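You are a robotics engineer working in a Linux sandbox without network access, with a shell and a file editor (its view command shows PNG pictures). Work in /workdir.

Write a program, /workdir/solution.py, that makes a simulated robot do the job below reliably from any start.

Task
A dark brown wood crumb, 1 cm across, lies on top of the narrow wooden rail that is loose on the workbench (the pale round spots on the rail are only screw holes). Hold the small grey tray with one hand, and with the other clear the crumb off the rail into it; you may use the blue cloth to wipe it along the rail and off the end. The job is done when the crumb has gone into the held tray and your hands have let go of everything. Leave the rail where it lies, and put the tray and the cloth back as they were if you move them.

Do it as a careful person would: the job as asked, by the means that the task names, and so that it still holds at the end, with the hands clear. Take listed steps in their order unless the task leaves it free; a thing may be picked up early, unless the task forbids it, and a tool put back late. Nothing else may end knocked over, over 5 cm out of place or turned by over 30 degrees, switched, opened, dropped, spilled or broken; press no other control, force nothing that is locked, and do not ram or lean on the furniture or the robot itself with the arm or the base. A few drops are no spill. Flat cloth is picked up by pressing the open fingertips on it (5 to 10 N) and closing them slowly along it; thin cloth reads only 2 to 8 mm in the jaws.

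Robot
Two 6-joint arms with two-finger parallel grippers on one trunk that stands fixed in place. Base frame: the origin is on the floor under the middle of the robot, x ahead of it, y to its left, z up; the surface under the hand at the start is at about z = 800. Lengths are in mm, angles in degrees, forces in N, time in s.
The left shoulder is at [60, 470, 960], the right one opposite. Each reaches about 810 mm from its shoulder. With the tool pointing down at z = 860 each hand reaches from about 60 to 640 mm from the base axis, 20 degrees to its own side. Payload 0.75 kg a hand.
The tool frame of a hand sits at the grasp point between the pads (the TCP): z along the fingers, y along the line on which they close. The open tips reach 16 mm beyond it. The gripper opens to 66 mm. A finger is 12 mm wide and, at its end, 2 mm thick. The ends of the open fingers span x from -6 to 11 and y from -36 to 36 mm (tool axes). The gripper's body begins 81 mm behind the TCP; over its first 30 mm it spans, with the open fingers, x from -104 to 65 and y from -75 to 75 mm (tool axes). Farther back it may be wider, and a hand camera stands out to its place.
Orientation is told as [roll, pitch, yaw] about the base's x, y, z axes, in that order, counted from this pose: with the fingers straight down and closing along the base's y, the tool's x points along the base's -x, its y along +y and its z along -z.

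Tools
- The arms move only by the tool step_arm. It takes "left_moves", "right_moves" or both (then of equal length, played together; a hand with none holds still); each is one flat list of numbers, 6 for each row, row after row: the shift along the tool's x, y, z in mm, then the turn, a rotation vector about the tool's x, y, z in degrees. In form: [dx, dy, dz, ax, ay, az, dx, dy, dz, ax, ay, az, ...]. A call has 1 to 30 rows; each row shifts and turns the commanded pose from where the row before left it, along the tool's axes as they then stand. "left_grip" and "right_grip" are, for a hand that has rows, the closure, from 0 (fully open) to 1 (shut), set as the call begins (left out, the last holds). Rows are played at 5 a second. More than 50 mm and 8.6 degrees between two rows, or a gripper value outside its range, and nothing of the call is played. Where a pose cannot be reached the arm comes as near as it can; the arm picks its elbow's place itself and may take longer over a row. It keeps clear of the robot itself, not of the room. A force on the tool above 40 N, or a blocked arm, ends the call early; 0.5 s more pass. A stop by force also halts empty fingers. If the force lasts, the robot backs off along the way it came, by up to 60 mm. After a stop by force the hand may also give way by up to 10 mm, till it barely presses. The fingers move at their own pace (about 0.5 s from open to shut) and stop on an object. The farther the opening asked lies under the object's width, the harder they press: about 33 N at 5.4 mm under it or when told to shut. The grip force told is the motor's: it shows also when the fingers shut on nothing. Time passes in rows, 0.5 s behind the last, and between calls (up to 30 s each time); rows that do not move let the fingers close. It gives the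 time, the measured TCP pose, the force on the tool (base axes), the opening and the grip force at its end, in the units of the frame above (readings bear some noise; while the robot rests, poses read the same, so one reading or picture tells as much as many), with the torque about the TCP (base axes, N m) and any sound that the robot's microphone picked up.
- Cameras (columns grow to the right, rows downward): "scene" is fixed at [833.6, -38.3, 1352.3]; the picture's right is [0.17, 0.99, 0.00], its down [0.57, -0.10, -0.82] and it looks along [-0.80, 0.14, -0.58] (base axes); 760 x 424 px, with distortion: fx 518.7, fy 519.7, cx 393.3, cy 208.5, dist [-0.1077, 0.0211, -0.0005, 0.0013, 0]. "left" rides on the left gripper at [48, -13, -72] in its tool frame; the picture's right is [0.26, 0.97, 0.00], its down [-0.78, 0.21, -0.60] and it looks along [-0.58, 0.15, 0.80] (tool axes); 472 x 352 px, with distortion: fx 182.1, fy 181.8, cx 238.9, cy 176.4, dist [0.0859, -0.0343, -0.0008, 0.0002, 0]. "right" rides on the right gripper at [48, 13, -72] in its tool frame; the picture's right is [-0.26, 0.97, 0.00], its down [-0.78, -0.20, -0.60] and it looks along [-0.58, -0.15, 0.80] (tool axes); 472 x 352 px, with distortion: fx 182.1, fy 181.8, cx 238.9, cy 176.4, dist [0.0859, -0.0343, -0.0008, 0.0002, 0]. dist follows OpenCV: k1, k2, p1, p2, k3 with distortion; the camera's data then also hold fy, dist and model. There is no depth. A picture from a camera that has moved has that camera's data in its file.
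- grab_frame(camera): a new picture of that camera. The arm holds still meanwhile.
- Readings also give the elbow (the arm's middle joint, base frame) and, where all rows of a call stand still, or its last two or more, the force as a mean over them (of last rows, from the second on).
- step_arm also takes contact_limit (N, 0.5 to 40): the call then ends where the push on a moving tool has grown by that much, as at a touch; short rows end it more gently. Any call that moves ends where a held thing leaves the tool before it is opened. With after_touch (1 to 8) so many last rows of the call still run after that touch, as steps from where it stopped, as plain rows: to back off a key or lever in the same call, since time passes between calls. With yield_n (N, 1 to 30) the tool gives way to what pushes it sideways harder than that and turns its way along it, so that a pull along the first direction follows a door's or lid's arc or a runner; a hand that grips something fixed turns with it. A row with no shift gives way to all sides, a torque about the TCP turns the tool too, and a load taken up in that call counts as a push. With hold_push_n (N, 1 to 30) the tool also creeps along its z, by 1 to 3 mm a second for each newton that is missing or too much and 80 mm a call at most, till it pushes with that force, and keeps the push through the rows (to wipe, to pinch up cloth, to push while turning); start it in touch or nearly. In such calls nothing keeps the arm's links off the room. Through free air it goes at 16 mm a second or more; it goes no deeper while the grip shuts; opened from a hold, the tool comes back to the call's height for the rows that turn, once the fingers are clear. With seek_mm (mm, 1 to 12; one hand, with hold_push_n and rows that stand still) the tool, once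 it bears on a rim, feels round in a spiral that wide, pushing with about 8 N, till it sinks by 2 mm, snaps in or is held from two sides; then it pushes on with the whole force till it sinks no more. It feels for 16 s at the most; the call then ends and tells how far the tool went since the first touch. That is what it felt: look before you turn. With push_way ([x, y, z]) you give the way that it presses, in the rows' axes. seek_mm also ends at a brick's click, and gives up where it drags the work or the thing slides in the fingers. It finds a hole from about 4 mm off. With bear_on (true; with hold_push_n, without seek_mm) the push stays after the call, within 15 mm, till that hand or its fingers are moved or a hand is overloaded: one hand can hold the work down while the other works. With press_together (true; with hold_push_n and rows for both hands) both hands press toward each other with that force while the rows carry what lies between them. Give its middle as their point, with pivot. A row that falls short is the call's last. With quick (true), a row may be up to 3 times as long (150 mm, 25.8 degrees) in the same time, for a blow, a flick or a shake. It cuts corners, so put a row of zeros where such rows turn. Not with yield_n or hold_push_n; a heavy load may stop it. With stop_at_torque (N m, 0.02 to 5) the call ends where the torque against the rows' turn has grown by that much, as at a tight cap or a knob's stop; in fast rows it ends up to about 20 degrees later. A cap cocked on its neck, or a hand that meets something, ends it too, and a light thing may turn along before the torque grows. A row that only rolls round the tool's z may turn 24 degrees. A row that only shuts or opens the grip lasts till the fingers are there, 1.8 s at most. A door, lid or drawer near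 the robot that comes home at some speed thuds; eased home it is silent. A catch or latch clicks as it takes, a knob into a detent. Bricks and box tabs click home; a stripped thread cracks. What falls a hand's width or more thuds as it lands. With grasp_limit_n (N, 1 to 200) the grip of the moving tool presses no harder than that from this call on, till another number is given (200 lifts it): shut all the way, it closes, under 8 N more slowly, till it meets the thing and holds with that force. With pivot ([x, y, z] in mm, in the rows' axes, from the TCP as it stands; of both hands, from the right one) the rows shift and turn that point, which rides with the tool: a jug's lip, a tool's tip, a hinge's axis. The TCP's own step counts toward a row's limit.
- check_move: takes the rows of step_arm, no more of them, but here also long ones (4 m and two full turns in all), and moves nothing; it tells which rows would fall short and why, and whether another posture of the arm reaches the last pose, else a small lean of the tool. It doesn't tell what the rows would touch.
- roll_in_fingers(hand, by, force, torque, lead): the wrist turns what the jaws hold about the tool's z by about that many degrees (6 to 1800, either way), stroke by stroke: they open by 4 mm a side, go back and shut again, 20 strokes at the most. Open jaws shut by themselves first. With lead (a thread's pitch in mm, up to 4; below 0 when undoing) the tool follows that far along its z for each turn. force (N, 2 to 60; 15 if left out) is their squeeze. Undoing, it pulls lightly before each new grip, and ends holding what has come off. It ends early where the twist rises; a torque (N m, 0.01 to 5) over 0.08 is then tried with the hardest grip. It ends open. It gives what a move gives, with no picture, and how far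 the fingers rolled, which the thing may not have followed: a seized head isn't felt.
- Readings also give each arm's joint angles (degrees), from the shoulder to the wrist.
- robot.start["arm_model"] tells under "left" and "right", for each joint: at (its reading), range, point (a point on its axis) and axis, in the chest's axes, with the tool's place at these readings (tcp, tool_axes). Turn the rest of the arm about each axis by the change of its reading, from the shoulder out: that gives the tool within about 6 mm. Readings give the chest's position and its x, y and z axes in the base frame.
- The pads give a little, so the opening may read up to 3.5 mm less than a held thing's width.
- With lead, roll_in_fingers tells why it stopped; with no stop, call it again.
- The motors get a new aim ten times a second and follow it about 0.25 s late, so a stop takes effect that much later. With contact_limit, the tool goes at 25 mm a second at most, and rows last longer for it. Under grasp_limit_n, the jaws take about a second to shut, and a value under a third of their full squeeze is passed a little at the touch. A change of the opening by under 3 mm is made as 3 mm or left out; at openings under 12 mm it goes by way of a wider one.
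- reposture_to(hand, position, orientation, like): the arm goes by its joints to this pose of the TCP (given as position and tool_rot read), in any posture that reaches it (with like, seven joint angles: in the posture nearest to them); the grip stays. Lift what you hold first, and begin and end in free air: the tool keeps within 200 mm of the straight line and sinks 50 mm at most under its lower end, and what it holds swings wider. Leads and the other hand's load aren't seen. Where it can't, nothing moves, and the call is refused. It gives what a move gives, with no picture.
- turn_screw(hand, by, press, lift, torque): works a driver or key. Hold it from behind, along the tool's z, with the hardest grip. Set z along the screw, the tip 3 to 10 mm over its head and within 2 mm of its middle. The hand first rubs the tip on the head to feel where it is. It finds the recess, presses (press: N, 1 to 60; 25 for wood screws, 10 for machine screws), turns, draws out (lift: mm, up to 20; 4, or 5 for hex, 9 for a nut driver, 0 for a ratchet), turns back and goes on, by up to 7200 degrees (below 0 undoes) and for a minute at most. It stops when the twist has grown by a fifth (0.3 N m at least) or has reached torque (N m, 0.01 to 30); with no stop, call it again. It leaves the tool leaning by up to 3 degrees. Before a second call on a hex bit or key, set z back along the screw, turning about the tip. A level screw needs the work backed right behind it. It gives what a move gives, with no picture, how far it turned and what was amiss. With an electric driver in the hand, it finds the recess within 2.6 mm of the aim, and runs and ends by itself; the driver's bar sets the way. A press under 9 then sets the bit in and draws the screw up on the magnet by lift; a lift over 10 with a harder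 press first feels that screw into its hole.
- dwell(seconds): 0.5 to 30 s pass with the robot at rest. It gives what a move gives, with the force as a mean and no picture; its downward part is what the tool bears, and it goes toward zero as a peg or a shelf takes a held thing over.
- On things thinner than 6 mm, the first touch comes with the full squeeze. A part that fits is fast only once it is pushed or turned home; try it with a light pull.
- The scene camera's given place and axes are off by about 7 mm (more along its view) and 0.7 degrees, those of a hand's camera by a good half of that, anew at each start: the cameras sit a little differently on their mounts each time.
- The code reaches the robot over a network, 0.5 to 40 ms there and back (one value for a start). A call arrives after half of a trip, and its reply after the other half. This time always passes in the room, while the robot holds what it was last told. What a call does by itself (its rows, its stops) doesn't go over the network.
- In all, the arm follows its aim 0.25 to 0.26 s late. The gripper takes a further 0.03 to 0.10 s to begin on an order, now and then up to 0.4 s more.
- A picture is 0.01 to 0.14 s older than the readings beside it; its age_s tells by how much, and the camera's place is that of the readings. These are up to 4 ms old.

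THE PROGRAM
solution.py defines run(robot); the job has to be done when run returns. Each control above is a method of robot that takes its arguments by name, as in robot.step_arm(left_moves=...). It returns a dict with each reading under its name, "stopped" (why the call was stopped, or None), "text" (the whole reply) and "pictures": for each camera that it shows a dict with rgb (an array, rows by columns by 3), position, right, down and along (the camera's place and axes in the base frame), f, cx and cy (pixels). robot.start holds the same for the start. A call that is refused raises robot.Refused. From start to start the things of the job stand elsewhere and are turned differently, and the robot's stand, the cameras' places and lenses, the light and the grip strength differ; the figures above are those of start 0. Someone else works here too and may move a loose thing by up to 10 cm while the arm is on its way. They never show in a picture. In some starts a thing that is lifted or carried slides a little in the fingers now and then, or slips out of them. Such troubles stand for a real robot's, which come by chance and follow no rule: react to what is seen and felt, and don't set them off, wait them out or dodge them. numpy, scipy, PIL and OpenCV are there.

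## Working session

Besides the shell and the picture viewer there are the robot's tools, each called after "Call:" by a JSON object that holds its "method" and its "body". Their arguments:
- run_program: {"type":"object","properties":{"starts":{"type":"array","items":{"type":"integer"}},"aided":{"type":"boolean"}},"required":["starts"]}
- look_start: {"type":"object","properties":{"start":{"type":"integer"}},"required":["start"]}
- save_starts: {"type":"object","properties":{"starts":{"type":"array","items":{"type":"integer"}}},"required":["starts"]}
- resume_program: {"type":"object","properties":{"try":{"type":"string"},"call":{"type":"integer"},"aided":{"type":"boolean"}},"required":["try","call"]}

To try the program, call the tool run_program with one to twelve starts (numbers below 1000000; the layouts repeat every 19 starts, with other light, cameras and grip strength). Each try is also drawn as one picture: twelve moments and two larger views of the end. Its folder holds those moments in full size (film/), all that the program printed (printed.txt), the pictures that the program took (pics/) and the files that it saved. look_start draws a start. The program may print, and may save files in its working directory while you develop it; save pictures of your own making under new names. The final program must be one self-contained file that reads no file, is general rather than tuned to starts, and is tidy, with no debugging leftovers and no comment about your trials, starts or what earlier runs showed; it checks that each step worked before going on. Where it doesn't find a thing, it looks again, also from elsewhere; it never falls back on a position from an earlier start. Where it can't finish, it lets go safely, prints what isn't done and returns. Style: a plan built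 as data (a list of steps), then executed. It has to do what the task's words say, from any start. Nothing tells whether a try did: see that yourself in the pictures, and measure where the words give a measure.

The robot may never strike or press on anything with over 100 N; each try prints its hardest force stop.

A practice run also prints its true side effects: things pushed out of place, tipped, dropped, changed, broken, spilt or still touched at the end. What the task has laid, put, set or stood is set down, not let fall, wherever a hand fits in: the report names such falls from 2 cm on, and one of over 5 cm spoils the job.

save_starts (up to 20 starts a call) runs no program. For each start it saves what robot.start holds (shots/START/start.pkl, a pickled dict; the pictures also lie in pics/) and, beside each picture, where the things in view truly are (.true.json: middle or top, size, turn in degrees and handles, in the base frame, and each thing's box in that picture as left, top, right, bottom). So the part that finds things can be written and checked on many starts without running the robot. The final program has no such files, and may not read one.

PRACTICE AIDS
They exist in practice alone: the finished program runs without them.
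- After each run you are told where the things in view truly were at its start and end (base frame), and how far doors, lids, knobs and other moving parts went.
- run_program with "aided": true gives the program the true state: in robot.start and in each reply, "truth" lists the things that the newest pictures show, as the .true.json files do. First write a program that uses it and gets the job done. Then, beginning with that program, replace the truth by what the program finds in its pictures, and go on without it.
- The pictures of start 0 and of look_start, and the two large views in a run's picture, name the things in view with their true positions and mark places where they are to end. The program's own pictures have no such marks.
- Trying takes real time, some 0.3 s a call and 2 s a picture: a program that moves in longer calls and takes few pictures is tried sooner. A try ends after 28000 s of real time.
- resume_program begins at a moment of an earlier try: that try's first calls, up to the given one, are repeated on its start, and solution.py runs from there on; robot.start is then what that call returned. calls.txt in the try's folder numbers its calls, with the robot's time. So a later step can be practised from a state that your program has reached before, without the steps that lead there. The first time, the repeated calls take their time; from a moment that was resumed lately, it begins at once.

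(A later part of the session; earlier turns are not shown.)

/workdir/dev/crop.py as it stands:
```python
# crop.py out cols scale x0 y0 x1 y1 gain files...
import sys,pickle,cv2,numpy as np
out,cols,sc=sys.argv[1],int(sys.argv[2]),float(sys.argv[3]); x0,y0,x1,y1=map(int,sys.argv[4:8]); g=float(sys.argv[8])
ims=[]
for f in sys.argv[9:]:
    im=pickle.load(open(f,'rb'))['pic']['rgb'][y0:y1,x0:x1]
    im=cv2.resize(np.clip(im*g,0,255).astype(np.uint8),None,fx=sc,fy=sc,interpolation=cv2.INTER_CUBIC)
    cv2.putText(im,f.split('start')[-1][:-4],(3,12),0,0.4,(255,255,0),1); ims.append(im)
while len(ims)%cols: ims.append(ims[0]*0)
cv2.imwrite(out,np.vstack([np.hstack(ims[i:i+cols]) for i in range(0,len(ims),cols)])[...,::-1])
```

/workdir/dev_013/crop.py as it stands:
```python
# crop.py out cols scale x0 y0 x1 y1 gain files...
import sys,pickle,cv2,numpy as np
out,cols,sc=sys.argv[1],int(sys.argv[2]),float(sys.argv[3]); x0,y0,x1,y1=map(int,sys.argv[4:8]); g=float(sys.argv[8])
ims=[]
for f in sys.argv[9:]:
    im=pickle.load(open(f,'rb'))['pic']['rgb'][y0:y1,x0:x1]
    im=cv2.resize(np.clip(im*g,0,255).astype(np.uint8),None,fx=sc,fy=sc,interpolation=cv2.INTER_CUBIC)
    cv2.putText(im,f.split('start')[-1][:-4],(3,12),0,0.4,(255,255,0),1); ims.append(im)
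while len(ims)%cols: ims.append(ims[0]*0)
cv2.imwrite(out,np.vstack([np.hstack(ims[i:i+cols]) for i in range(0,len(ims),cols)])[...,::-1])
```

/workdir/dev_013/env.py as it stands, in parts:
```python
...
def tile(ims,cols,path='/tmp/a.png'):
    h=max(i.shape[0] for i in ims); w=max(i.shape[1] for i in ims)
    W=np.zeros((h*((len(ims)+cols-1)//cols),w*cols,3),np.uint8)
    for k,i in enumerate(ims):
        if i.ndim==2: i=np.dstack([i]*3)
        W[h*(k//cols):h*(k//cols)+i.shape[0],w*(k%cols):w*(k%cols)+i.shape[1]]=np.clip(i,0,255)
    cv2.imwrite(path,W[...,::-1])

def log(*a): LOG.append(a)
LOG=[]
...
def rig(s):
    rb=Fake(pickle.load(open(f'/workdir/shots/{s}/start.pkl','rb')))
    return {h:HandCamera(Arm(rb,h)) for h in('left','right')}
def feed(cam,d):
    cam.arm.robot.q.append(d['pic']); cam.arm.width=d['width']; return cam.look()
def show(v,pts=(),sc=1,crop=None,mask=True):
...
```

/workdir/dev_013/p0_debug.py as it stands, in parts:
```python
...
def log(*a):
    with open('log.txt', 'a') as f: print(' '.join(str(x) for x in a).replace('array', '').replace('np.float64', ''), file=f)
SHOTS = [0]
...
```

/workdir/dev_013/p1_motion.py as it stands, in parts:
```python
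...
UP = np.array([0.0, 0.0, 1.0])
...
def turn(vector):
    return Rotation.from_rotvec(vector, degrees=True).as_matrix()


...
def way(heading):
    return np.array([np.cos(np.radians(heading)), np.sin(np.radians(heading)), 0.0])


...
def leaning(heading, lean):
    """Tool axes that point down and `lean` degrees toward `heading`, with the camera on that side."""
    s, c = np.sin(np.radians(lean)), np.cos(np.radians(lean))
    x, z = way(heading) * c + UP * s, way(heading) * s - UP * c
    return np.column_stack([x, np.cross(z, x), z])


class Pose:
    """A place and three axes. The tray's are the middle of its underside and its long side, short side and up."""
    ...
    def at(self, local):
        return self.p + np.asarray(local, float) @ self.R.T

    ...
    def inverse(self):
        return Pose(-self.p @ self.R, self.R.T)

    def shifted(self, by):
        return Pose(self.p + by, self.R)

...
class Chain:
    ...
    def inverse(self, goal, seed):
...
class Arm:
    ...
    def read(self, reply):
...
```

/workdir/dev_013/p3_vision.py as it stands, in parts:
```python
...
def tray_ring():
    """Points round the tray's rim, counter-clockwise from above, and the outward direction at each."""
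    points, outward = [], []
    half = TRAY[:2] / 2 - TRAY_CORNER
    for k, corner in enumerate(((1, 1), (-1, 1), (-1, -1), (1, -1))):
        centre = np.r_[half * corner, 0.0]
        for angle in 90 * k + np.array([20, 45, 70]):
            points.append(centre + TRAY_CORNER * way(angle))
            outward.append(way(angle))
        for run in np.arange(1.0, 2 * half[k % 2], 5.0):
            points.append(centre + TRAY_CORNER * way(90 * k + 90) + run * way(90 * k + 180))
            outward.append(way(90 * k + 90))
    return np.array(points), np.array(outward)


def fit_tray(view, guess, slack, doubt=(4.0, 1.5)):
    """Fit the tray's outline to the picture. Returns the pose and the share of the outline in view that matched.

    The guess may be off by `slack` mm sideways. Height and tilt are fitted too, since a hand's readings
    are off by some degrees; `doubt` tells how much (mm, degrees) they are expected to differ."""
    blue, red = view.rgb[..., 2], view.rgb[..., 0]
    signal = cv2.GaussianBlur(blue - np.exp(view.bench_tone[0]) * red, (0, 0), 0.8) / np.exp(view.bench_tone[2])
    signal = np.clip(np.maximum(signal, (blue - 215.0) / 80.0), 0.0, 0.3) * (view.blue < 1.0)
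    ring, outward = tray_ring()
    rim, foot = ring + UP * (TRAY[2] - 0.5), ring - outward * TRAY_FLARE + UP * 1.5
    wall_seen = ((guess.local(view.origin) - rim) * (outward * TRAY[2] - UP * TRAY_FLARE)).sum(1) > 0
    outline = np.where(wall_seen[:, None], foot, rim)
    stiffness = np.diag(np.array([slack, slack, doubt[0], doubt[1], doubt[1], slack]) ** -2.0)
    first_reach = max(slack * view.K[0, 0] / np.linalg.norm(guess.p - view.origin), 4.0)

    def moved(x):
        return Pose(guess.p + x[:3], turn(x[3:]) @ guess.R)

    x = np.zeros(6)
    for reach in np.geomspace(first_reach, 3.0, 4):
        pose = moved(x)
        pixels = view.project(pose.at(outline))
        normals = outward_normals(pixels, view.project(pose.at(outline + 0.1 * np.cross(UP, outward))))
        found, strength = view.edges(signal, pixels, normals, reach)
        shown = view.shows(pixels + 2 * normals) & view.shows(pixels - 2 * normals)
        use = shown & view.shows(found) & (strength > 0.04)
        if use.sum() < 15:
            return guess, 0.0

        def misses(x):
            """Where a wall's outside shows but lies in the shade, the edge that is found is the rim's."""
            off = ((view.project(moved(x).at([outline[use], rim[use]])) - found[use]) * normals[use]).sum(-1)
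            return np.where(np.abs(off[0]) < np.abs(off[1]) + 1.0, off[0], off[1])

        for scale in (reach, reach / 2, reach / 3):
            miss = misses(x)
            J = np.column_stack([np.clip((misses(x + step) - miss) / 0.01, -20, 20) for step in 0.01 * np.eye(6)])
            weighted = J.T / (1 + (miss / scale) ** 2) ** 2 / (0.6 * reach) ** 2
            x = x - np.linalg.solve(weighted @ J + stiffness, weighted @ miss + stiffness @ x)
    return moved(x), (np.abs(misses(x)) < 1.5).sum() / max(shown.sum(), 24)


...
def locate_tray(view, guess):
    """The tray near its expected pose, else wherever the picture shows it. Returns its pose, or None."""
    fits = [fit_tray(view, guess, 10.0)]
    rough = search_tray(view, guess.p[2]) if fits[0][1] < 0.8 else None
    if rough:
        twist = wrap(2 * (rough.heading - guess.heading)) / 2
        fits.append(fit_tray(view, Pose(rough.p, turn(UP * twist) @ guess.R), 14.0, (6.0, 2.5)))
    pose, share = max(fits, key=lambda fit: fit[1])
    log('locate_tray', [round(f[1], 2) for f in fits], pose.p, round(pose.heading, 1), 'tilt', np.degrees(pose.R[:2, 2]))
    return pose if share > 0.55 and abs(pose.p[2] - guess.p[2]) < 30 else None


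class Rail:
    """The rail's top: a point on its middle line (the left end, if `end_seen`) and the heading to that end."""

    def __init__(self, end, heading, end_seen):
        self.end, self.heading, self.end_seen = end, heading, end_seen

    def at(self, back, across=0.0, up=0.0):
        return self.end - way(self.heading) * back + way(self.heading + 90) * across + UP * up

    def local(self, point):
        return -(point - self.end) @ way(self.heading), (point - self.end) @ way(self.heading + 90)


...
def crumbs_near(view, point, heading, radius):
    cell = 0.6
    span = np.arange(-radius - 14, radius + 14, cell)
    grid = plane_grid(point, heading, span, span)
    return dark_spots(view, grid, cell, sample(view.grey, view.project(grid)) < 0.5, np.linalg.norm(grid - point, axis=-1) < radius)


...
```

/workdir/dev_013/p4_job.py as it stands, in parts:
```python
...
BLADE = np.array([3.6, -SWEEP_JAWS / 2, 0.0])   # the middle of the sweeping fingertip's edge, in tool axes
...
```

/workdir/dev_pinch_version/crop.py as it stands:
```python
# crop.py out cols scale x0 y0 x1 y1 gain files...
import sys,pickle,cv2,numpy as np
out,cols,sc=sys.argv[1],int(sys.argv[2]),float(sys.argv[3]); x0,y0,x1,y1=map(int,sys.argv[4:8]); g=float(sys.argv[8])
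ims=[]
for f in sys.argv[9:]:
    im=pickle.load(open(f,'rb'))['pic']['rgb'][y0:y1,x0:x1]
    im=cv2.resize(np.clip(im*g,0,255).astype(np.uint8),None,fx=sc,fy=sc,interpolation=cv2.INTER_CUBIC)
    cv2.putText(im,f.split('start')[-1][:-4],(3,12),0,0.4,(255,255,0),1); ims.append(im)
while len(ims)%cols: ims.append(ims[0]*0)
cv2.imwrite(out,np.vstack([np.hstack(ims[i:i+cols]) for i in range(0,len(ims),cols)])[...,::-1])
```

```bash
cd /workdir; grep -E 'LOOK|TOUCH|^rail' runs/013_start8/log.txt | sed -n 14,60p | cut -c1-130; grep -E 'LOOK' runs/013_start10/log.txt | cut -c1-100; ls runs/013_start10/film
```

```text
rail (([428. ,  32.6, 838. ]), (89.9), True)
LOOK 12 right  tray [430, 102, 832] -90 7 chip [420, -30, 840] 90 0
rail (([427.7,  32.2, 838. ]), (89.8), True)
LOOK 13 right  tray [432, 97, 822] -90 5 chip [420, -30, 840] 90 0
rail (([427.5,  32.5, 838. ]), (89.9), True)
LOOK 14 right  tray [432, 90, 822] -90 5 chip [420, -30, 840] 90 0
rail (([427.7,  30.9, 838. ]), (89.8), True)
LOOK 15 right  tray [434, 86, 822] -90 5 chip [421, -31, 840] 90 0
rail (([428.4,  29.2, 838. ]), (89.7), True)
LOOK 16 left  tray [434, 86, 822] -90 5 chip [421, -31, 840] 90 0
LOOK 17 right  tray [434, 85, 822] -90 5 chip [421, -31, 840] 90 0
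rail (([423.6,  25.7, 838. ]), (88.8), True)
LOOK 18 right  tray [434, 85, 822] -90 5 chip [423, -68, 841] 12 92
LOOK 19 left  tray [434, 85, 822] -90 5 chip [423, -68, 841] 12 92
LOOK 20 right  tray [434, 85, 822] -90 5 chip [423, -68, 841] 12 92
rail (([425. ,  26.4, 838. ]), (88.3), True)
LOOK 21 left  tray [435, 84, 822] -90 5 chip [423, -68, 841] 12 92
LOOK 22 right  tray [435, 84, 822] -90 5 chip [423, -68, 841] 12 92
rail (([425.7,  25.5, 838. ]), (88.7), True)
LOOK 23 right  tray [435, 84, 822] -90 5 chip [423, -68, 841] 12 92
LOOK 24 right  tray [435, 84, 822] -90 5 chip [423, -69, 841] 12 92
TOUCH [428.7 -76.3 841.3] crumb-blade [-1.9 11.   1.2] [(0.84, ([-1.3,  9.3,  1.2]))] back 88.0 across -4.7
LOOK 25 left  tray [435, 84, 822] -90 5 chip [423, -69, 841] 12 92
LOOK 26 right  tray [435, 84, 822] -90 5 chip [412, -25, 841] -120 91
LOOK 27 right  tray [435, 84, 822] -90 5 chip [412, -26, 841] -120 91
rail (([424.5,  24.5, 838. ]), (88.7), True)
LOOK 28 right  tray [435, 84, 822] -90 5 chip [412, -26, 841] -120 91
LOOK 29 right  tray [435, 84, 822] -90 4 chip [412, -26, 841] -120 91
TOUCH [414.7 -32.8 841.5] crumb-blade [-1.4 11.   1.2] [(0.65, ([-1.2,  9.4,  1.2]))] back 44.3 across 8.2
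LOOK 30 left  tray [435, 84, 822] -90 4 chip [412, -26, 841] -120 91
LOOK 31 right  tray [435, 84, 821] -90 4 chip [410, 27, 807] 91 97
LOOK 32 left  tray [435, 84, 821] -90 4 chip [410, 27, 807] 91 97
LOOK 33 left  tray [430, 103, 829] -94 0 chip [400, 47, 819] 87 96
LOOK 34 left  tray [435, 96, 816] -93 0 chip [406, 39, 806] 88 96
LOOK 35 left  tray [435, 96, 816] -93 0 chip [406, 39, 806] 88 96
LOOK 1 right  tray [504, 97, 816] 3 0
LOOK 2 right  tray [504, 97, 816] 3 0 chip [470, -30, 840] 90 0
LOOK 3 left  tray [504, 97, 816] 3 0 chip [470, -30, 840] 90 0
LOOK 4 left  tray [504, 97, 816] 3 0 chip [470, -30, 840] 90 0
LOOK 5 left  tray [504, 97, 816] 3 0 chip [470, -30, 840] 90 0
LOOK 6 left  tray [504, 97, 816] 3 0 chip [470, -30, 840] 90 0
LOOK 7 left  tray [504, 97, 816] 3 0 chip [470, -30, 840] 90 0
LOOK 8 left  tray [504, 97, 835] 3 0 chip [470, -30, 840] 90 0
LOOK 9 left  tray [474, 107, 817] -2 1 chip [470, -30, 840] 90 0
LOOK 10 right  tray [474, 106, 817] -3 1 chip [470, -30, 840] 90 0
LOOK 11 right  tray [475, 106, 817] -3 1 chip [470, -30, 840] 90 0
LOOK 12 right  tray [478, 89, 821] -2 6 chip [470, -30, 840] 90 0
LOOK 13 right  tray [481, 84, 816] -2 0 chip [470, -30, 840] 90 0
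LOOK 14 right  tray [481, 75, 816] -2 0 chip [470, -30, 840] 90 0
LOOK 15 right  tray [481, 69, 816] -2 0 chip [470, -30, 840] 90 0
LOOK 16 left  tray [480, 68, 816] -2 0 chip [470, -30, 840] 90 0
LOOK 17 right  tray [480, 67, 816] -2 0 chip [470, -30, 840] 90 0
LOOK 18 right  tray [480, 67, 816] -2 0 chip [470, -30, 840] 90 0
LOOK 19 right  tray [480, 66, 816] -2 0 chip [470, -30, 840] 90 0
LOOK 20 left  tray [480, 66, 816] -2 0 chip [470, -30, 840] 90 0
LOOK 21 right  tray [481, 67, 816] -1 0 chip [473, 32, 822] 50 77
LOOK 22 left  tray [481, 67, 816] -1 0 chip [457, 44, 807] 180 92
LOOK 23 left  tray [506, 99, 820] 3 6 chip [484, 74, 813] -171 98
LOOK 24 left  tray [509, 94, 816] 3 0 chip [486, 70, 807] -176 92
LOOK 25 left  tray [509, 94, 816] 3 0 chip [486, 70, 807] -176 92
00_0s.png
01_14s.png
02_19s.png
03_31s.png
04_37s.png
05_51s.png
06_56s.png
07_67s.png
08_73s.png
09_83s.png
10_88s.png
11_96s.png
```

```bash
cd /workdir; grep -vE '^(rail|locate|search)' runs/013_start10/log.txt | sed 's/  */ /g' | sed -n 14,62p | cut -c1-150; python3 dev/crop.py /tmp/a.png 3 1.0 0 0 472 352 1.3 runs/013_start10/v00{6,7,8,9}_left.pkl runs/013_start10/v016_left.pkl runs/013_start10/v022_left.pkl
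```

```text
move left [436.3 175.5 915.6] err [ 1.7 -0.7 3.4] q [ 26. 16. 100. 37. 52. 100.] off [ 0.2 -0.2 0.3 -0.1 -0.4 0.1]
LOOK 5 left tray [504, 97, 816] 3 0 chip [470, -30, 840] 90 0
take 130 (([-2.6, 0.8, -0.6]), ([ 6.4, 72. , 111.5]))
grip left 34.0 -> 34.0
move left [436.3 134.9 852.4] err [-3.7 0.9 -3.4] q [ 31. 25. 101. 41. 41. 97.] off [ 0.1 -0.2 -0.1 -0.2 -0.2 0. ]
LOOK 6 left tray [504, 97, 816] 3 0 chip [470, -30, 840] 90 0
take 55 (([-1.2, -0.8, 0.2]), ([-2.3, 33.2, 42. ]))
move left [438. 104.5 806.4] err [ 0.1 -1. 1.2] q [34. 33. 97. 44. 37. 96.] off [-0.1 -0. -0.2 0. 0.1 -0.3]
LOOK 7 left tray [504, 97, 816] 3 0 chip [470, -30, 840] 90 0
take 0 (([-0.6, -0.9, -0. ]), ([1.4, 0.6, 1.4]))
grip left 0.0 -> 1.9
move left [438.3 103.1 825.2] err [-1.1 -0.3 0.1] q [34. 31. 96. 42. 38. 98.] off [-0.1 -0. -0.2 -0.1 -0. 0. ]
LOOK 8 left tray [504, 97, 835] 3 0 chip [470, -30, 840] 90 0
in hand 0.0 width 1.9 slid [-0. 0. 0.] [0. 0. 0.]
STEP bring the tray to the rail
move left [437.2 102.7 825.9] err [ 0. -0.1 0.1] q [34. 31. 96. 42. 39. 98.] off [-0.1 -0. -0.2 -0.1 -0.1 0. ]
move left [437.8 122.4 825.9] err [ 1.9 -0.5 2.2] q [32. 29. 99. 44. 39. 94.] off [-0. 0. -0.1 -0.3 -0.1 0.1]
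move left [410.7 129.2 826. ] err [ 2.3 -0.6 1.5] q [ 32. 27. 103. 45. 40. 88.] off [ 0.1 -0. 0.2 -0.2 -0.2 0.1]
move left [410.3 118.8 826. ] err [-2.1 1.5 -2.2] q [ 34. 27. 103. 45. 40. 90.] off [ 0.1 -0. -0.1 -0.3 -0.1 0.1]
LOOK 9 left tray [474, 107, 817] -2 1 chip [470, -30, 840] 90 0
in hand 0.0 width 1.9 slid [0. 0. 0.] [0. 0. 0.]
STEP find the crumb
move right [477.2 -42.5 948. ] err [-0.9 -1.7 -1.5] q [ 38. 36. 61. 25. 66. 123.] off [ 0.1 -0. -0.1 -0.3 -0.3 0.2]
LOOK 10 right tray [474, 106, 817] -3 1 chip [470, -30, 840] 90 0
spots [(0.16, ([48.8, 2.8])), (0.11, ([126. , -9.9])), (0.09, ([23.2, -9.1]))] []
STEP hold the tray against the rail's end
move right [489.2 -0.7 938. ] err [-1.6 0.9 -1. ] q [ 41. 46. 44. 23. 70. 129.] off [ 0. 0.1 -0.5 -0.3 -0. 0.1]
LOOK 11 right tray [475, 106, 817] -3 1 chip [470, -30, 840] 90 0
MOUTH gap 34.0 across 5.1 twist -0.3
move left [412.1 100.5 827.9] err [ 0.4 -0.5 1.4] q [ 38. 29. 96. 32. 42. 105.] off [ 0.1 0. -0.1 -0.4 -0.1 0.1]
LOOK 12 right tray [478, 89, 821] -2 6 chip [470, -30, 840] 90 0
MOUTH gap 15.0 across -3.0 twist 0.6
glide left [412.1 100.5 823.9] err [ 2.4 -2.6 5. ]
glide left [412.1 100.5 821.9] err [ 2.6 -2.8 5.2]
glide left [412.1 100.5 819.9] err [ 2.7 -2.8 6. ]
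glide left [412.1 100.5 817.9] err [ 2.4 -1.8 5.6]
glide left [412.1 100.5 815.9] err [ 2.7 -1.9 7.5]
glide left [412.1 100.5 813.9] err [ 3.2 -2.4 9.6]
glide left [412.1 100.5 811.9] err [ 4. -3.4 11.1]
glide left [412.1 100.5 816.9] err [ 4.1 -3.6 6.2]
LOOK 13 right tray [481, 84, 816] -2 0 chip [470, -30, 840] 90 0
MOUTH gap 10.9 across -4.3 twist -0.0
glide left [411.4 87.5 816.9] err [ 4.6 -0.1 6.2]
LOOK 14 right tray [481, 75, 816] -2 0 chip [470, -30, 840] 90 0
MOUTH gap 4.5 across -4.9 twist 0.2
glide left [411. 81. 816.9] err [4.6 0.2 6.5]
LOOK 15 right tray [481, 69, 816] -2 0 chip [470, -30, 840] 90 0
MOUTH gap 0.8 across -3.9 twist -0.0
LOOK 16 left tray [480, 68, 816] -2 0 chip [470, -30, 840] 90 0
```

View /tmp/a.png

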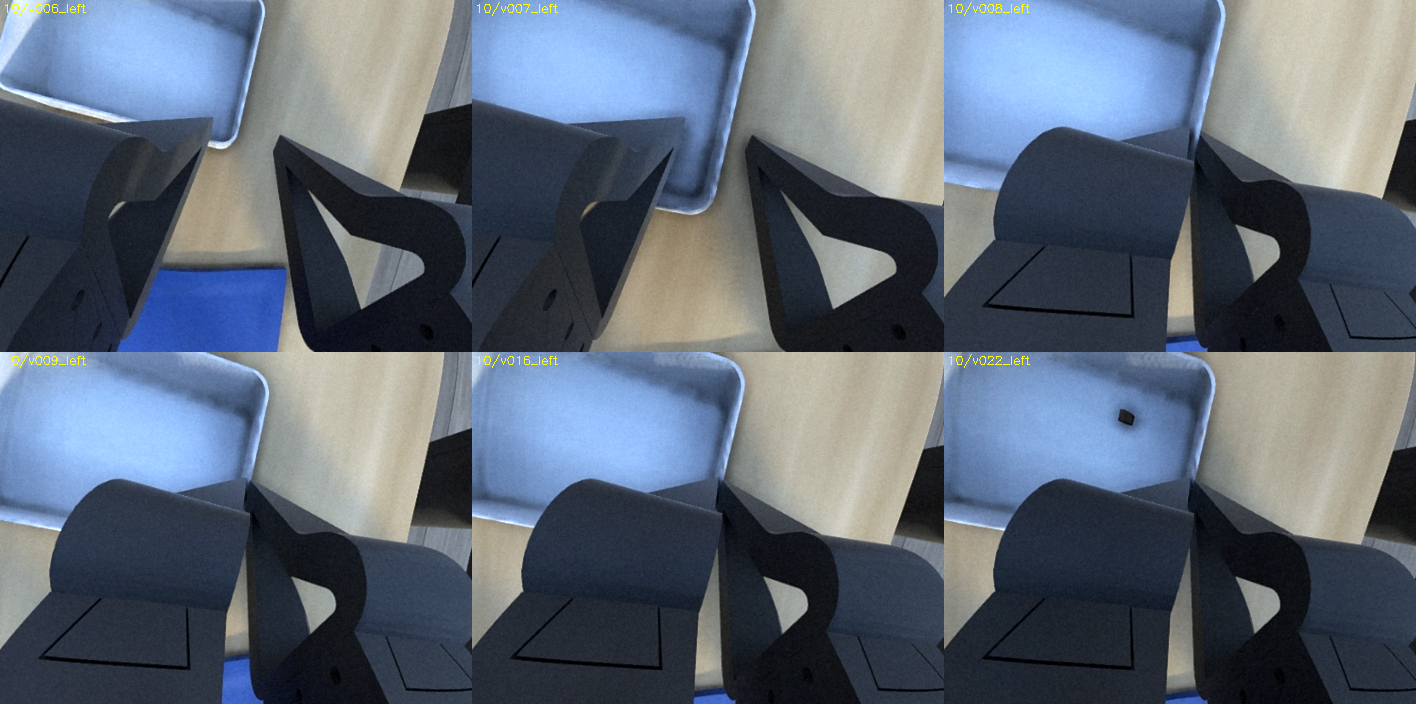

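```bash
cd /workdir; grep -vE '^(rail|locate|search)' runs/013_start8/log.txt | sed 's/  */ /g' | awk '/LOOK 24/,/LOOK 27/' | cut -c1-150; python3 dev/crop.py /tmp/a.png 4 2.0 150 50 330 210 1.8 runs/013_start8/v0{23,24,26,28,29,31}_right.pkl runs/013_start6/v0{19,21}_right.pkl runs/013_start5/v0{19,21}_right.pkl runs/013_start10/v0{19,21}_right.pkl; ls runs/013_start6 runs/013_start5| tr '\n' ' '
```

```text
LOOK 24 right tray [435, 84, 822] -90 5 chip [423, -69, 841] 12 92
TOUCH [428.7 -76.3 841.3] crumb-blade [-1.9 11. 1.2] [(0.84, ([-1.3, 9.3, 1.2]))] back 88.0 across -4.7
LOOK 25 left tray [435, 84, 822] -90 5 chip [423, -69, 841] 12 92
in hand 1.0 width 2.0 slid [-0.1 0.1 0.1] [-0. 0.2 -0.1]
glide right [429.7 -64.1 845.1] err [3.5 0.1 2.6]
glide right [426.6 -9. 845.1] err [ 3.6 -2.3 2.7]
LOOK 26 right tray [435, 84, 822] -90 5 chip [412, -25, 841] -120 91
stroke look 
move right [430. -19.3 872.8] err [ 0.7 1.3 -0.4] q [44. 36. 74. 25. 52. 34.] off [-0.1 -0. 0.3 -0.4 0. 0.1]
STEP sweep the crumb into the tray
grip right 26.0 -> 26.1
move right [432.8 -14.4 899.1] err [-1.4 -1.2 -3.4] q [44. 36. 70. 23. 56. 35.] off [-0.1 -0.1 0.1 -0.3 -0. -0.1]
LOOK 27 right tray [435, 84, 822] -90 5 chip [412, -26, 841] -120 91
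runs/013_start5: calls.txt film film.png log.txt pics printed.txt solution.py v001_right.pkl v002_right.pkl v003_left.pkl v004_left.pkl v005_left.pkl v006_left.pkl v007_left.pkl v008_left.pkl v009_left.pkl v010_right.pkl v011_right.pkl v012_right.pkl v013_right.pkl v014_right.pkl v015_right.pkl v016_left.pkl v017_right.pkl v018_right.pkl v019_right.pkl v020_left.pkl v021_right.pkl v022_left.pkl v023_right.pkl v024_left.pkl v025_left.pkl v026_left.pkl v027_left.pkl  runs/013_start6: calls.txt film film.png log.txt pics printed.txt solution.py v001_right.pkl v002_right.pkl v003_left.pkl v004_left.pkl v005_left.pkl v006_left.pkl v007_left.pkl v008_left.pkl v009_left.pkl v010_right.pkl v011_right.pkl v012_right.pkl v013_right.pkl v014_right.pkl v015_right.pkl v016_left.pkl v017_right.pkl v018_right.pkl v019_right.pkl v020_left.pkl v021_right.pkl v022_left.pkl v023_left.pkl v024_left.pkl v025_left.pkl 
```

View /tmp/a.png

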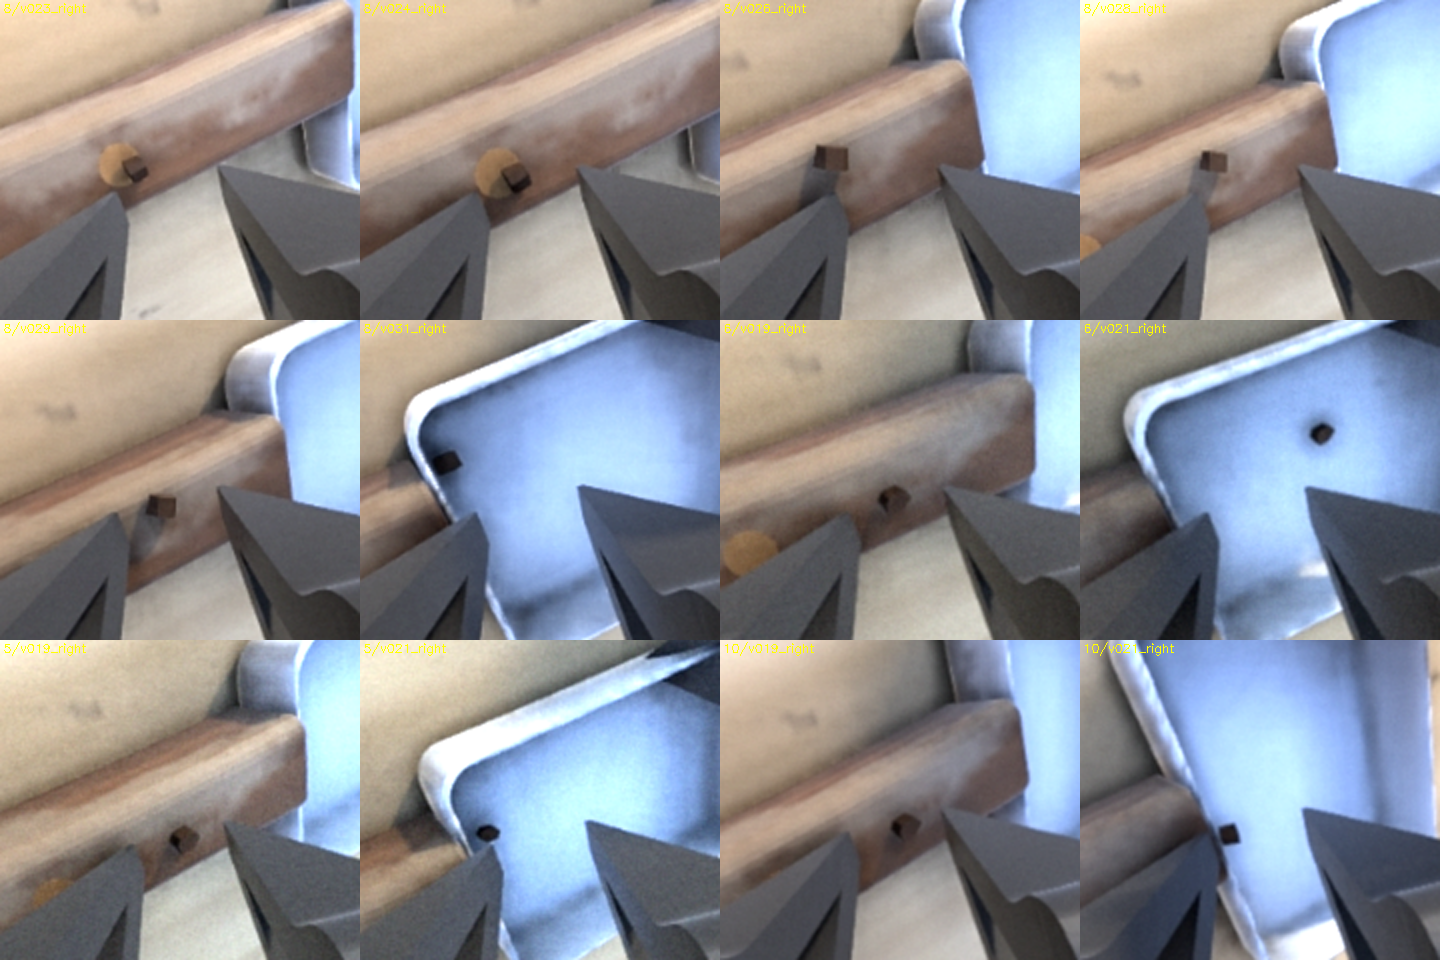

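```bash
cd /workdir; cat > /tmp/o.py <<'E'
exec(open('/workdir/dev/env.py').read())
import re
ims=[]
for s,n in ((8,24),(8,29),(6,19),(5,19),(10,19),(8,23)):
    cams=rig(s); cam=cams['right']
    for f in sorted(glob.glob(f'runs/013_start{s}/v*_right.pkl')):
        d=pickle.load(open(f,'rb')); v=feed(cam,d)
        if int(f.split('/v')[-1][:3])==n: break
    blade=v.hand.at(BLADE)
    crumb=blade+[0,11,1.2 if n!=23 else -16]
    sp=crumbs_near(v,crumb,89,9.0)
    ends=v.hand.at([[-1.2,-v.width/2,0],[3.6,-v.width/2,0],[8.4,-v.width/2,0],[-1.2,v.width/2,0],[8.4,v.width/2,0]])
    line=[ends[k]+way(89)*t+UP*1.2 for k in (0,2) for t in np.arange(2,30,2)]
    print(s,n,cam.shift,[(round(c,2),p-blade) for c,p in sp[:1]])
    ims.append(show(v,[(ends,(255,0,0),2),(np.array(line),(0,255,0),1),(sp[0][1],(255,255,0),3)],sc=5,crop=(180,105,275,180),mask=False))
tile(ims,3)
E
python3 /tmp/o.py
```

```text
8 24 [-2.2  0.8  3.6] [(0.81, array([-1.6,  9.8,  1.2]))]
8 29 [-2.2  0.8  3.6] [(0.62, array([-1.3, 10.1,  1.2]))]
6 19 [-0.  -1.6  0.1] [(0.51, array([-3.9, 10.9,  1.2]))]
5 19 [ 5.5 -1.2 -1.8] [(0.77, array([-0.1, 12.2,  1.2]))]
10 19 [ 1.  -0.4 -2.4] [(0.66, array([ 1.1, 14.1,  1.2]))]
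8 23 [-2.2  0.8  3.6] [(0.57, array([  0.1,  10.5, -16. ]))]
```

View /tmp/a.png

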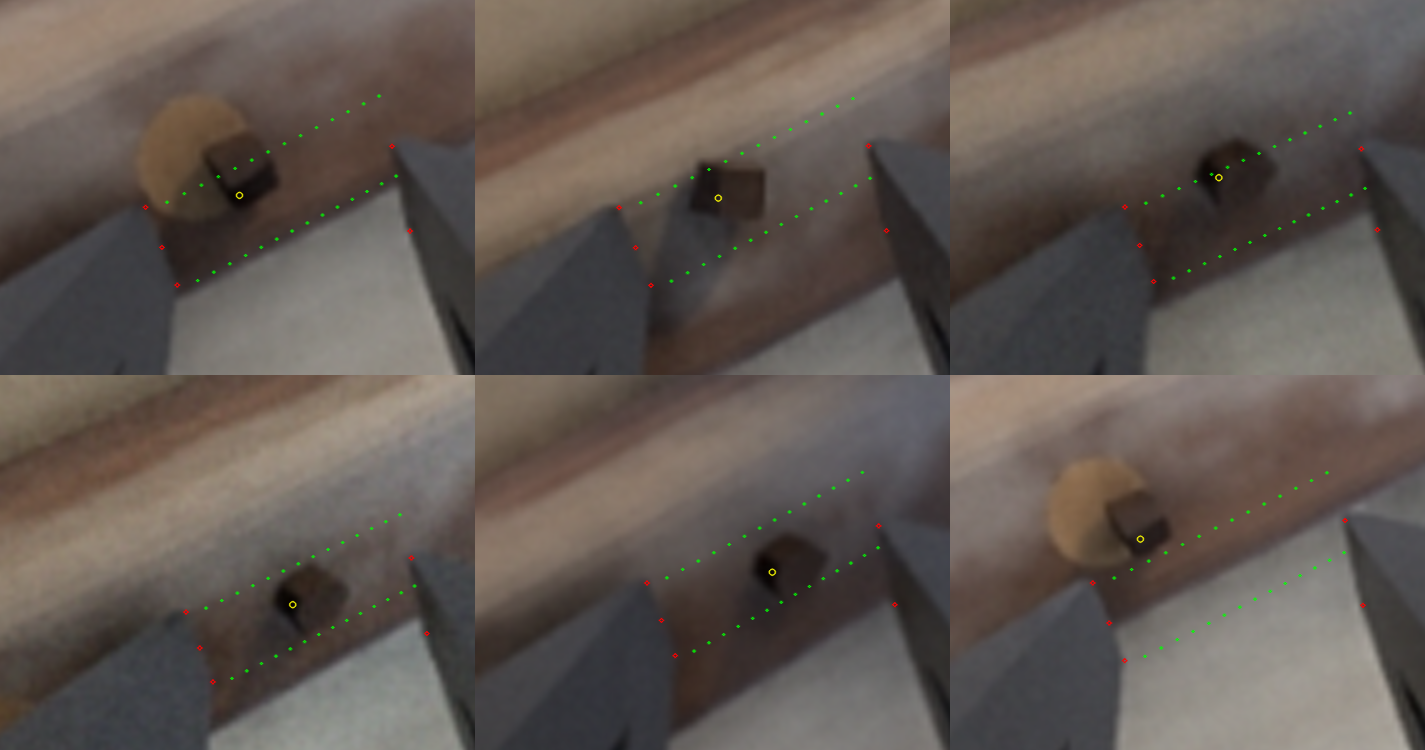

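```bash
cd /workdir; for s in 8 6 5 10; do echo == $s; grep -E '^(glide right|TOUCH|near)' runs/013_start$s/log.txt | sed 's/  */ /g; s/glide right//' | cut -c1-110 | awk '/TOUCH/{print p3; print p2; print p1; print; n=2; next} n>0{print; n--; next} /near/{print; getline; print; getline; print "  ..", $0; next} {p3=p2; p2=p1; p1=$0}'; done
```

```text
== 8
near [(0.15, ([ 8.8, -5.4, 0. ]))]
near [(0.57, ([-0.7, -2.1, -0. ]))]
  ..  [431.2 -66.4 858.1] err [-0.3 1.1 -0. ]
 [431.2 -66.4 842.1] err [1. 0.8 5.6]
 [431.2 -66.4 840.1] err [1.5 1.7 7.5]
 [431.2 -66.4 845.1] err [1.4 1.4 2.4]
TOUCH [428.7 -76.3 841.3] crumb-blade [-1.9 11. 1.2] [(0.84, ([-1.3, 9.3, 1.2]))] back 88.0 across -4.7
 [429.7 -64.1 845.1] err [3.5 0.1 2.6]
 [426.6 -9. 845.1] err [ 3.6 -2.3 2.7]
near [(0.58, ([-1.2, -1.6, 0. ]))]
 [417.7 -22.8 858.1] err [0.5 0.3 1.5]
  ..  [417.7 -22.8 854.1] err [0.4 0.2 0.1]
 [417.7 -22.8 844.1] err [0.5 0.9 3.7]
 [417.7 -22.8 842.1] err [0.8 1.5 5.7]
 [417.7 -22.8 847.1] err [0.8 1.4 0.6]
TOUCH [414.7 -32.8 841.5] crumb-blade [-1.4 11. 1.2] [(0.65, ([-1.2, 9.4, 1.2]))] back 44.3 across 8.2
 [416.3 -20.4 847.1] err [ 1.4 -1.1 0.8]
 [426. 44.7 847.1] err [-1.2 -1.3 -1.4]
== 6
near [(0.55, ([ 1.1, -3.3, 0. ]))]
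 [478.5 -31.3 858.1] err [ 0.2 0. -3.8]
  ..  [478.5 -31.3 854.1] err [-0.1 -0.4 -2.1]
 [478.5 -31.3 848.1] err [0.7 0. 3.1]
 [478.5 -31.3 846.1] err [1.6 0.7 5.1]
 [478.5 -31.3 853.1] err [ 1.5 0.3 -1.9]
TOUCH [476.6 -42.5 845. ] crumb-blade [-4.2 11.1 1.2] [(0.51, ([-3.9, 9.8, 1.2]))] back 52.8 across -1.0
 [474.7 -28.4 853.1] err [1.4 0.8 0.5]
 [472.4 45.3 853.1] err [ 1.7 -2.4 -2.8]
== 5
near [(0.6, ([ 1.9, -0.4, 0. ]))]
 [423.9 -41.9 858.1] err [-0.4 -0.1 -0.8]
  ..  [423.9 -41.9 854.1] err [ 0.5 0.3 -1.3]
 [423.9 -41.9 842.1] err [1.8 1.2 3.1]
 [423.9 -41.9 840.1] err [2.1 1.5 4.9]
 [423.9 -41.9 845.1] err [ 2. 1.2 -0.2]
TOUCH [422.3 -52.1 838.7] crumb-blade [-1.7 11.9 1.2] [(0.76, ([-0.4, 12. , 1.2]))] back 48.2 across -2.8
 [423.5 -36.9 845.1] err [ 0.4 -2.4 -0.1]
 [420.6 32.3 845.1] err [-0.5 -1.7 -3.4]
== 10
near [(0.45, ([-4.7, -0.1, 0. ]))]
 [465.1 -29.4 858.1] err [0.7 1. 0.7]
  ..  [465.1 -29.4 854.1] err [-0.5 0.4 0.9]
 [465.1 -29.4 836.1] err [-0.1 1.6 3. ]
 [465.1 -29.4 834.1] err [0.2 1.8 4.9]
 [465.1 -29.4 839.1] err [ 0.2 1.7 -0.2]
TOUCH [461. -38.9 832.7] crumb-blade [ 3.1 13.1 1.2] [(0.65, ([ 0.9, 13.3, 1.2]))] back 45.4 across -1.3
 [465.5 -23.1 839.1] err [-0.7 -2.5 0.1]
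 [468. 43.2 839.1] err [ 0.9 -2.3 0.7]
```

```bash
cd /workdir; python3 - <<'E'
s=open('dev/p3_vision.py').read()
def rep(a,b):
    global s
    assert s.count(a)==1,(a,s.count(a))
    s=s.replace(a,b)
rep("np.array([20, 45, 70])","np.arange(7.5, 90, 15)")
rep("np.arange(1.0, 2 * half[k % 2], 5.0)","np.arange(1.0, 2 * half[k % 2], 2.5)")
rep('''def fit_tray(view, guess, slack, doubt=(4.0, 1.5)):
    """Fit the tray's outline to the picture. Returns the pose and the share of the outline in view that matched.

    The guess may be off by `slack` mm sideways. Height and tilt are fitted too, since a hand's readings
    are off by some degrees; `doubt` tells how much (mm, degrees) they are expected to differ."""
''','''def fit_tray(view, guess, doubt, frame=None):
    """Fit the tray's outline to the picture. Returns the pose and the share of the outline in view that matched.

    `doubt` tells how far the guess may be off: three shifts and three turns, in the axes of `frame` or of
    the base. Height and tilt are fitted on the bench too, since a hand's readings are off by some degrees."""
    frame = frame or Pose(guess.p, np.eye(3))
''')
rep('''    stiffness = np.diag(np.array([slack, slack, doubt[0], doubt[1], doubt[1], slack]) ** -2.0)
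    first_reach = max(slack * view.K[0, 0]''','''    stiffness = np.diag(2.0 / np.square(doubt))
    first_reach = max(doubt[0] * view.K[0, 0]''')
rep("return Pose(guess.p + x[:3], turn(x[3:]) @ guess.R)","return frame @ Pose(x[:3], turn(x[3:])) @ frame.inverse() @ guess")
rep("if use.sum() < 15:","if use.sum() < 18:")
rep("max(shown.sum(), 24)","max(shown.sum(), 30)")
rep("fit_tray(view, guess, 10.0)","fit_tray(view, guess, (10, 10, 4, 1.5, 1.5, 10))")
rep("14.0, (6.0, 2.5))","(14, 14, 6, 2.5, 2.5, 14))")
rep('''class Rail:
''','''def locate_held_tray(view, guess):
    """The tray in the fingers, where it can only slide and turn along the pads. Returns its pose, or None."""
    fits = [fit_tray(view, guess.shifted(-UP * sunk), (8, 1.5, 8, 1.5, 5, 1.5), view.hand) + (sunk,) for sunk in (0, 8, 16)]
    pose, share, _ = max(fits, key=lambda fit: fit[1] - fit[2] / 200)
    log('held fits', [(round(f[1], 2), f[0].local(view.hand.p)) for f in fits])
    return pose if share > 0.45 else None


class Rail:
''')
open('dev/p3_vision.py','w').write(s)
E
cat > /tmp/o.py <<'E'
exec(open('/workdir/dev/env.py').read())
ims=[]
ring,_=tray_ring()
for s,gp,rel in ((10,(-63.5,10,10),-90),(5,(26,43.5,10),180),(6,(26,43.5,10),180),(8,(26,43.5,10),180)):
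    cam=rig(s)['left']; in_hand=Pose(gp,leaning(rel,34)).inverse()
    for f in sorted(glob.glob(f'runs/013_start{s}/v*_left.pkl')):
        d=pickle.load(open(f,'rb')); v=feed(cam,d)
        if d['width']>5: continue
        LOG.clear(); pose=locate_held_tray(v,v.hand@in_hand)
        T={t['name']:t for t in d['truth']}['screw tray']
        if pose: in_hand=v.hand.inverse()@pose
        g=in_hand.inverse()
        print(s,f[-13:-9],LOG[0][1],'lean %.1f'%np.degrees(np.arcsin(g.R[2,0])),'true dz',round(T['centre'][2]-v.hand.p[2],1),T['tilt'])
        if s==10: ims.append(show(v,[((v.hand@in_hand).at(ring+UP*31.5),(255,0,0),1)],sc=1))
tile(ims,3)
E
python3 /tmp/o.py | sed 's/array//g; s/np.float64//g; s/[()]//g; s/  */ /g'
```

```text
10 v008 [0.6, [-63.2, 9. , 9.1], 0.63, [-62.6, 11.2, 12.7], 0.0, [-63.3, 10.3, 26. ]] lean 34.0 true dz 9.5 0
10 v009 [0.0, [-63.2, 9. , 9.1], 0.83, [-63.5, 7.2, 20.8], 0.87, [-63.1, 9.6, 24.5]] lean 34.8 true dz -6.9 1
10 v016 [0.73, [-63.6, 9.4, 19.2], 0.0, [-63.3, 8.3, 28.7], 0.0, [-63.1, 9.3, 36.6]] lean 33.5 true dz -7.4 0
10 v020 [0.7, [-63.7, 9.3, 19.3], 0.73, [-63.2, 12.3, 23.6], 0.0, [-63.3, 11.2, 35.1]] lean 33.4 true dz -7.3 0
10 v022 [0.73, [-63.9, 9.5, 19.7], 0.73, [-63.3, 12.2, 23.8], 0.0, [-63.4, 11.1, 35.2]] lean 33.4 true dz -7.6 0
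10 v023 [0.7, [-63.8, 9.2, 19.3], 0.0, [-63.8, 9.6, 27.7], 0.0, [-63.7, 9.7, 35.7]] lean 33.0 true dz -6.3 6
5 v008 [1.0, [26.4, 43.1, 8.9], 1.0, [26.3, 43.2, 9.2], 0.48, [24.7, 42.3, 13.5]] lean 33.7 true dz 9.7 2
5 v009 [1.0, [27. , 42.6, 8.6], 1.0, [26.9, 42.7, 9. ], 0.41, [26.5, 41.2, 15.7]] lean 34.1 true dz 9.5 1
5 v016 [1.0, [28. , 42.5, 7.9], 0.72, [27.2, 42.4, 8.8], 0.41, [28.5, 40.8, 15.8]] lean 28.5 true dz 10.5 0
5 v020 [1.0, [27.8, 42.5, 8. ], 0.76, [27.6, 42.6, 8.5], 0.4, [28.6, 40.8, 16.5]] lean 28.2 true dz 10.6 0
5 v022 [1.0, [28. , 42.5, 7.9], 0.68, [27.7, 42.4, 8.5], 0.44, [28.4, 41. , 15.5]] lean 28.4 true dz 10.5 0
5 v024 [1.0, [28. , 42.4, 7.9], 0.89, [28. , 42.5, 8.3], 0.4, [28.8, 40.8, 16.2]] lean 28.4 true dz 10.6 0
5 v025 [1.0, [27.4, 42.8, 8.6], 1.0, [27.3, 43. , 9.2], 0.41, [28.4, 41.6, 15.9]] lean 28.4 true dz 8.5 2
6 v008 [1.0, [25.4, 43. , 11.1], 1.0, [25.3, 43.1, 11.7], 0.42, [25. , 42.1, 18.9]] lean 34.0 true dz 2.2 1
6 v009 [1.0, [25.3, 42.8, 11. ], 0.59, [24.2, 42.6, 13.4], 0.44, [24.3, 41.4, 22.1]] lean 33.7 true dz 2.4 0
6 v016 [0.97, [26.2, 42.9, 10.1], 0.58, [23.6, 42.2, 14.5], 0.46, [25.6, 41.3, 21.3]] lean 30.5 true dz 2.9 1
6 v020 [1.0, [26. , 42.9, 10.7], 0.42, [26. , 42.3, 15.1], 0.42, [25.8, 41.7, 20.3]] lean 29.0 true dz 3.2 1
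6 v022 [1.0, [25.8, 42.8, 10.9], 0.41, [25.8, 42.2, 15.7], 0.41, [25.5, 41.6, 20.8]] lean 28.5 true dz 3.1 1
6 v023 [1.0, [26. , 42.9, 11.2], 0.63, [25. , 42.9, 12.7], 0.42, [24.4, 41.8, 20.6]] lean 28.4 true dz 2.2 2
8 v008 [0.85, [25.9, 42.8, 9.3], 0.39, [25.2, 42.6, 11.5], 0.42, [24.1, 41.6, 18.3]] lean 33.7 true dz -1.9 2
8 v009 [0.85, [25.9, 42.8, 9.2], 0.42, [26.1, 41.7, 16.1], 0.42, [24.1, 41.1, 19.6]] lean 33.8 true dz -3.4 1
8 v016 [0.87, [25.9, 42.7, 9.2], 0.41, [26.1, 42.4, 12.1], 0.4, [26. , 42. , 15.1]] lean 33.0 true dz -3.2 5
8 v019 [0.87, [25.9, 42.8, 9.2], 0.4, [26.1, 42.4, 12. ], 0.4, [26. , 42. , 15.2]] lean 32.8 true dz -3.0 5
8 v021 [0.87, [25.9, 42.8, 9.2], 0.4, [26.1, 42.4, 12. ], 0.4, [26. , 42. , 15.1]] lean 32.8 true dz -3.0 5
8 v025 [0.85, [25.9, 42.8, 9.2], 0.4, [26.1, 42.4, 12.1], 0.4, [26. , 42. , 14.9]] lean 32.7 true dz -2.7 5
8 v030 [0.85, [25.9, 42.8, 9.2], 0.4, [26.1, 42.4, 12. ], 0.41, [26. , 42. , 14.9]] lean 32.1 true dz -2.3 4
8 v032 [0.85, [25.9, 42.8, 9.2], 0.39, [26.1, 42.4, 11.9], 0.42, [30.4, 41.8, 15.8]] lean 32.0 true dz -3.2 4
8 v033 [0.85, [25.9, 42.7, 9.3], 0.42, [25.4, 41.7, 15.7], 0.43, [24.4, 41.7, 16.9]] lean 31.8 true dz -3.6 0
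```

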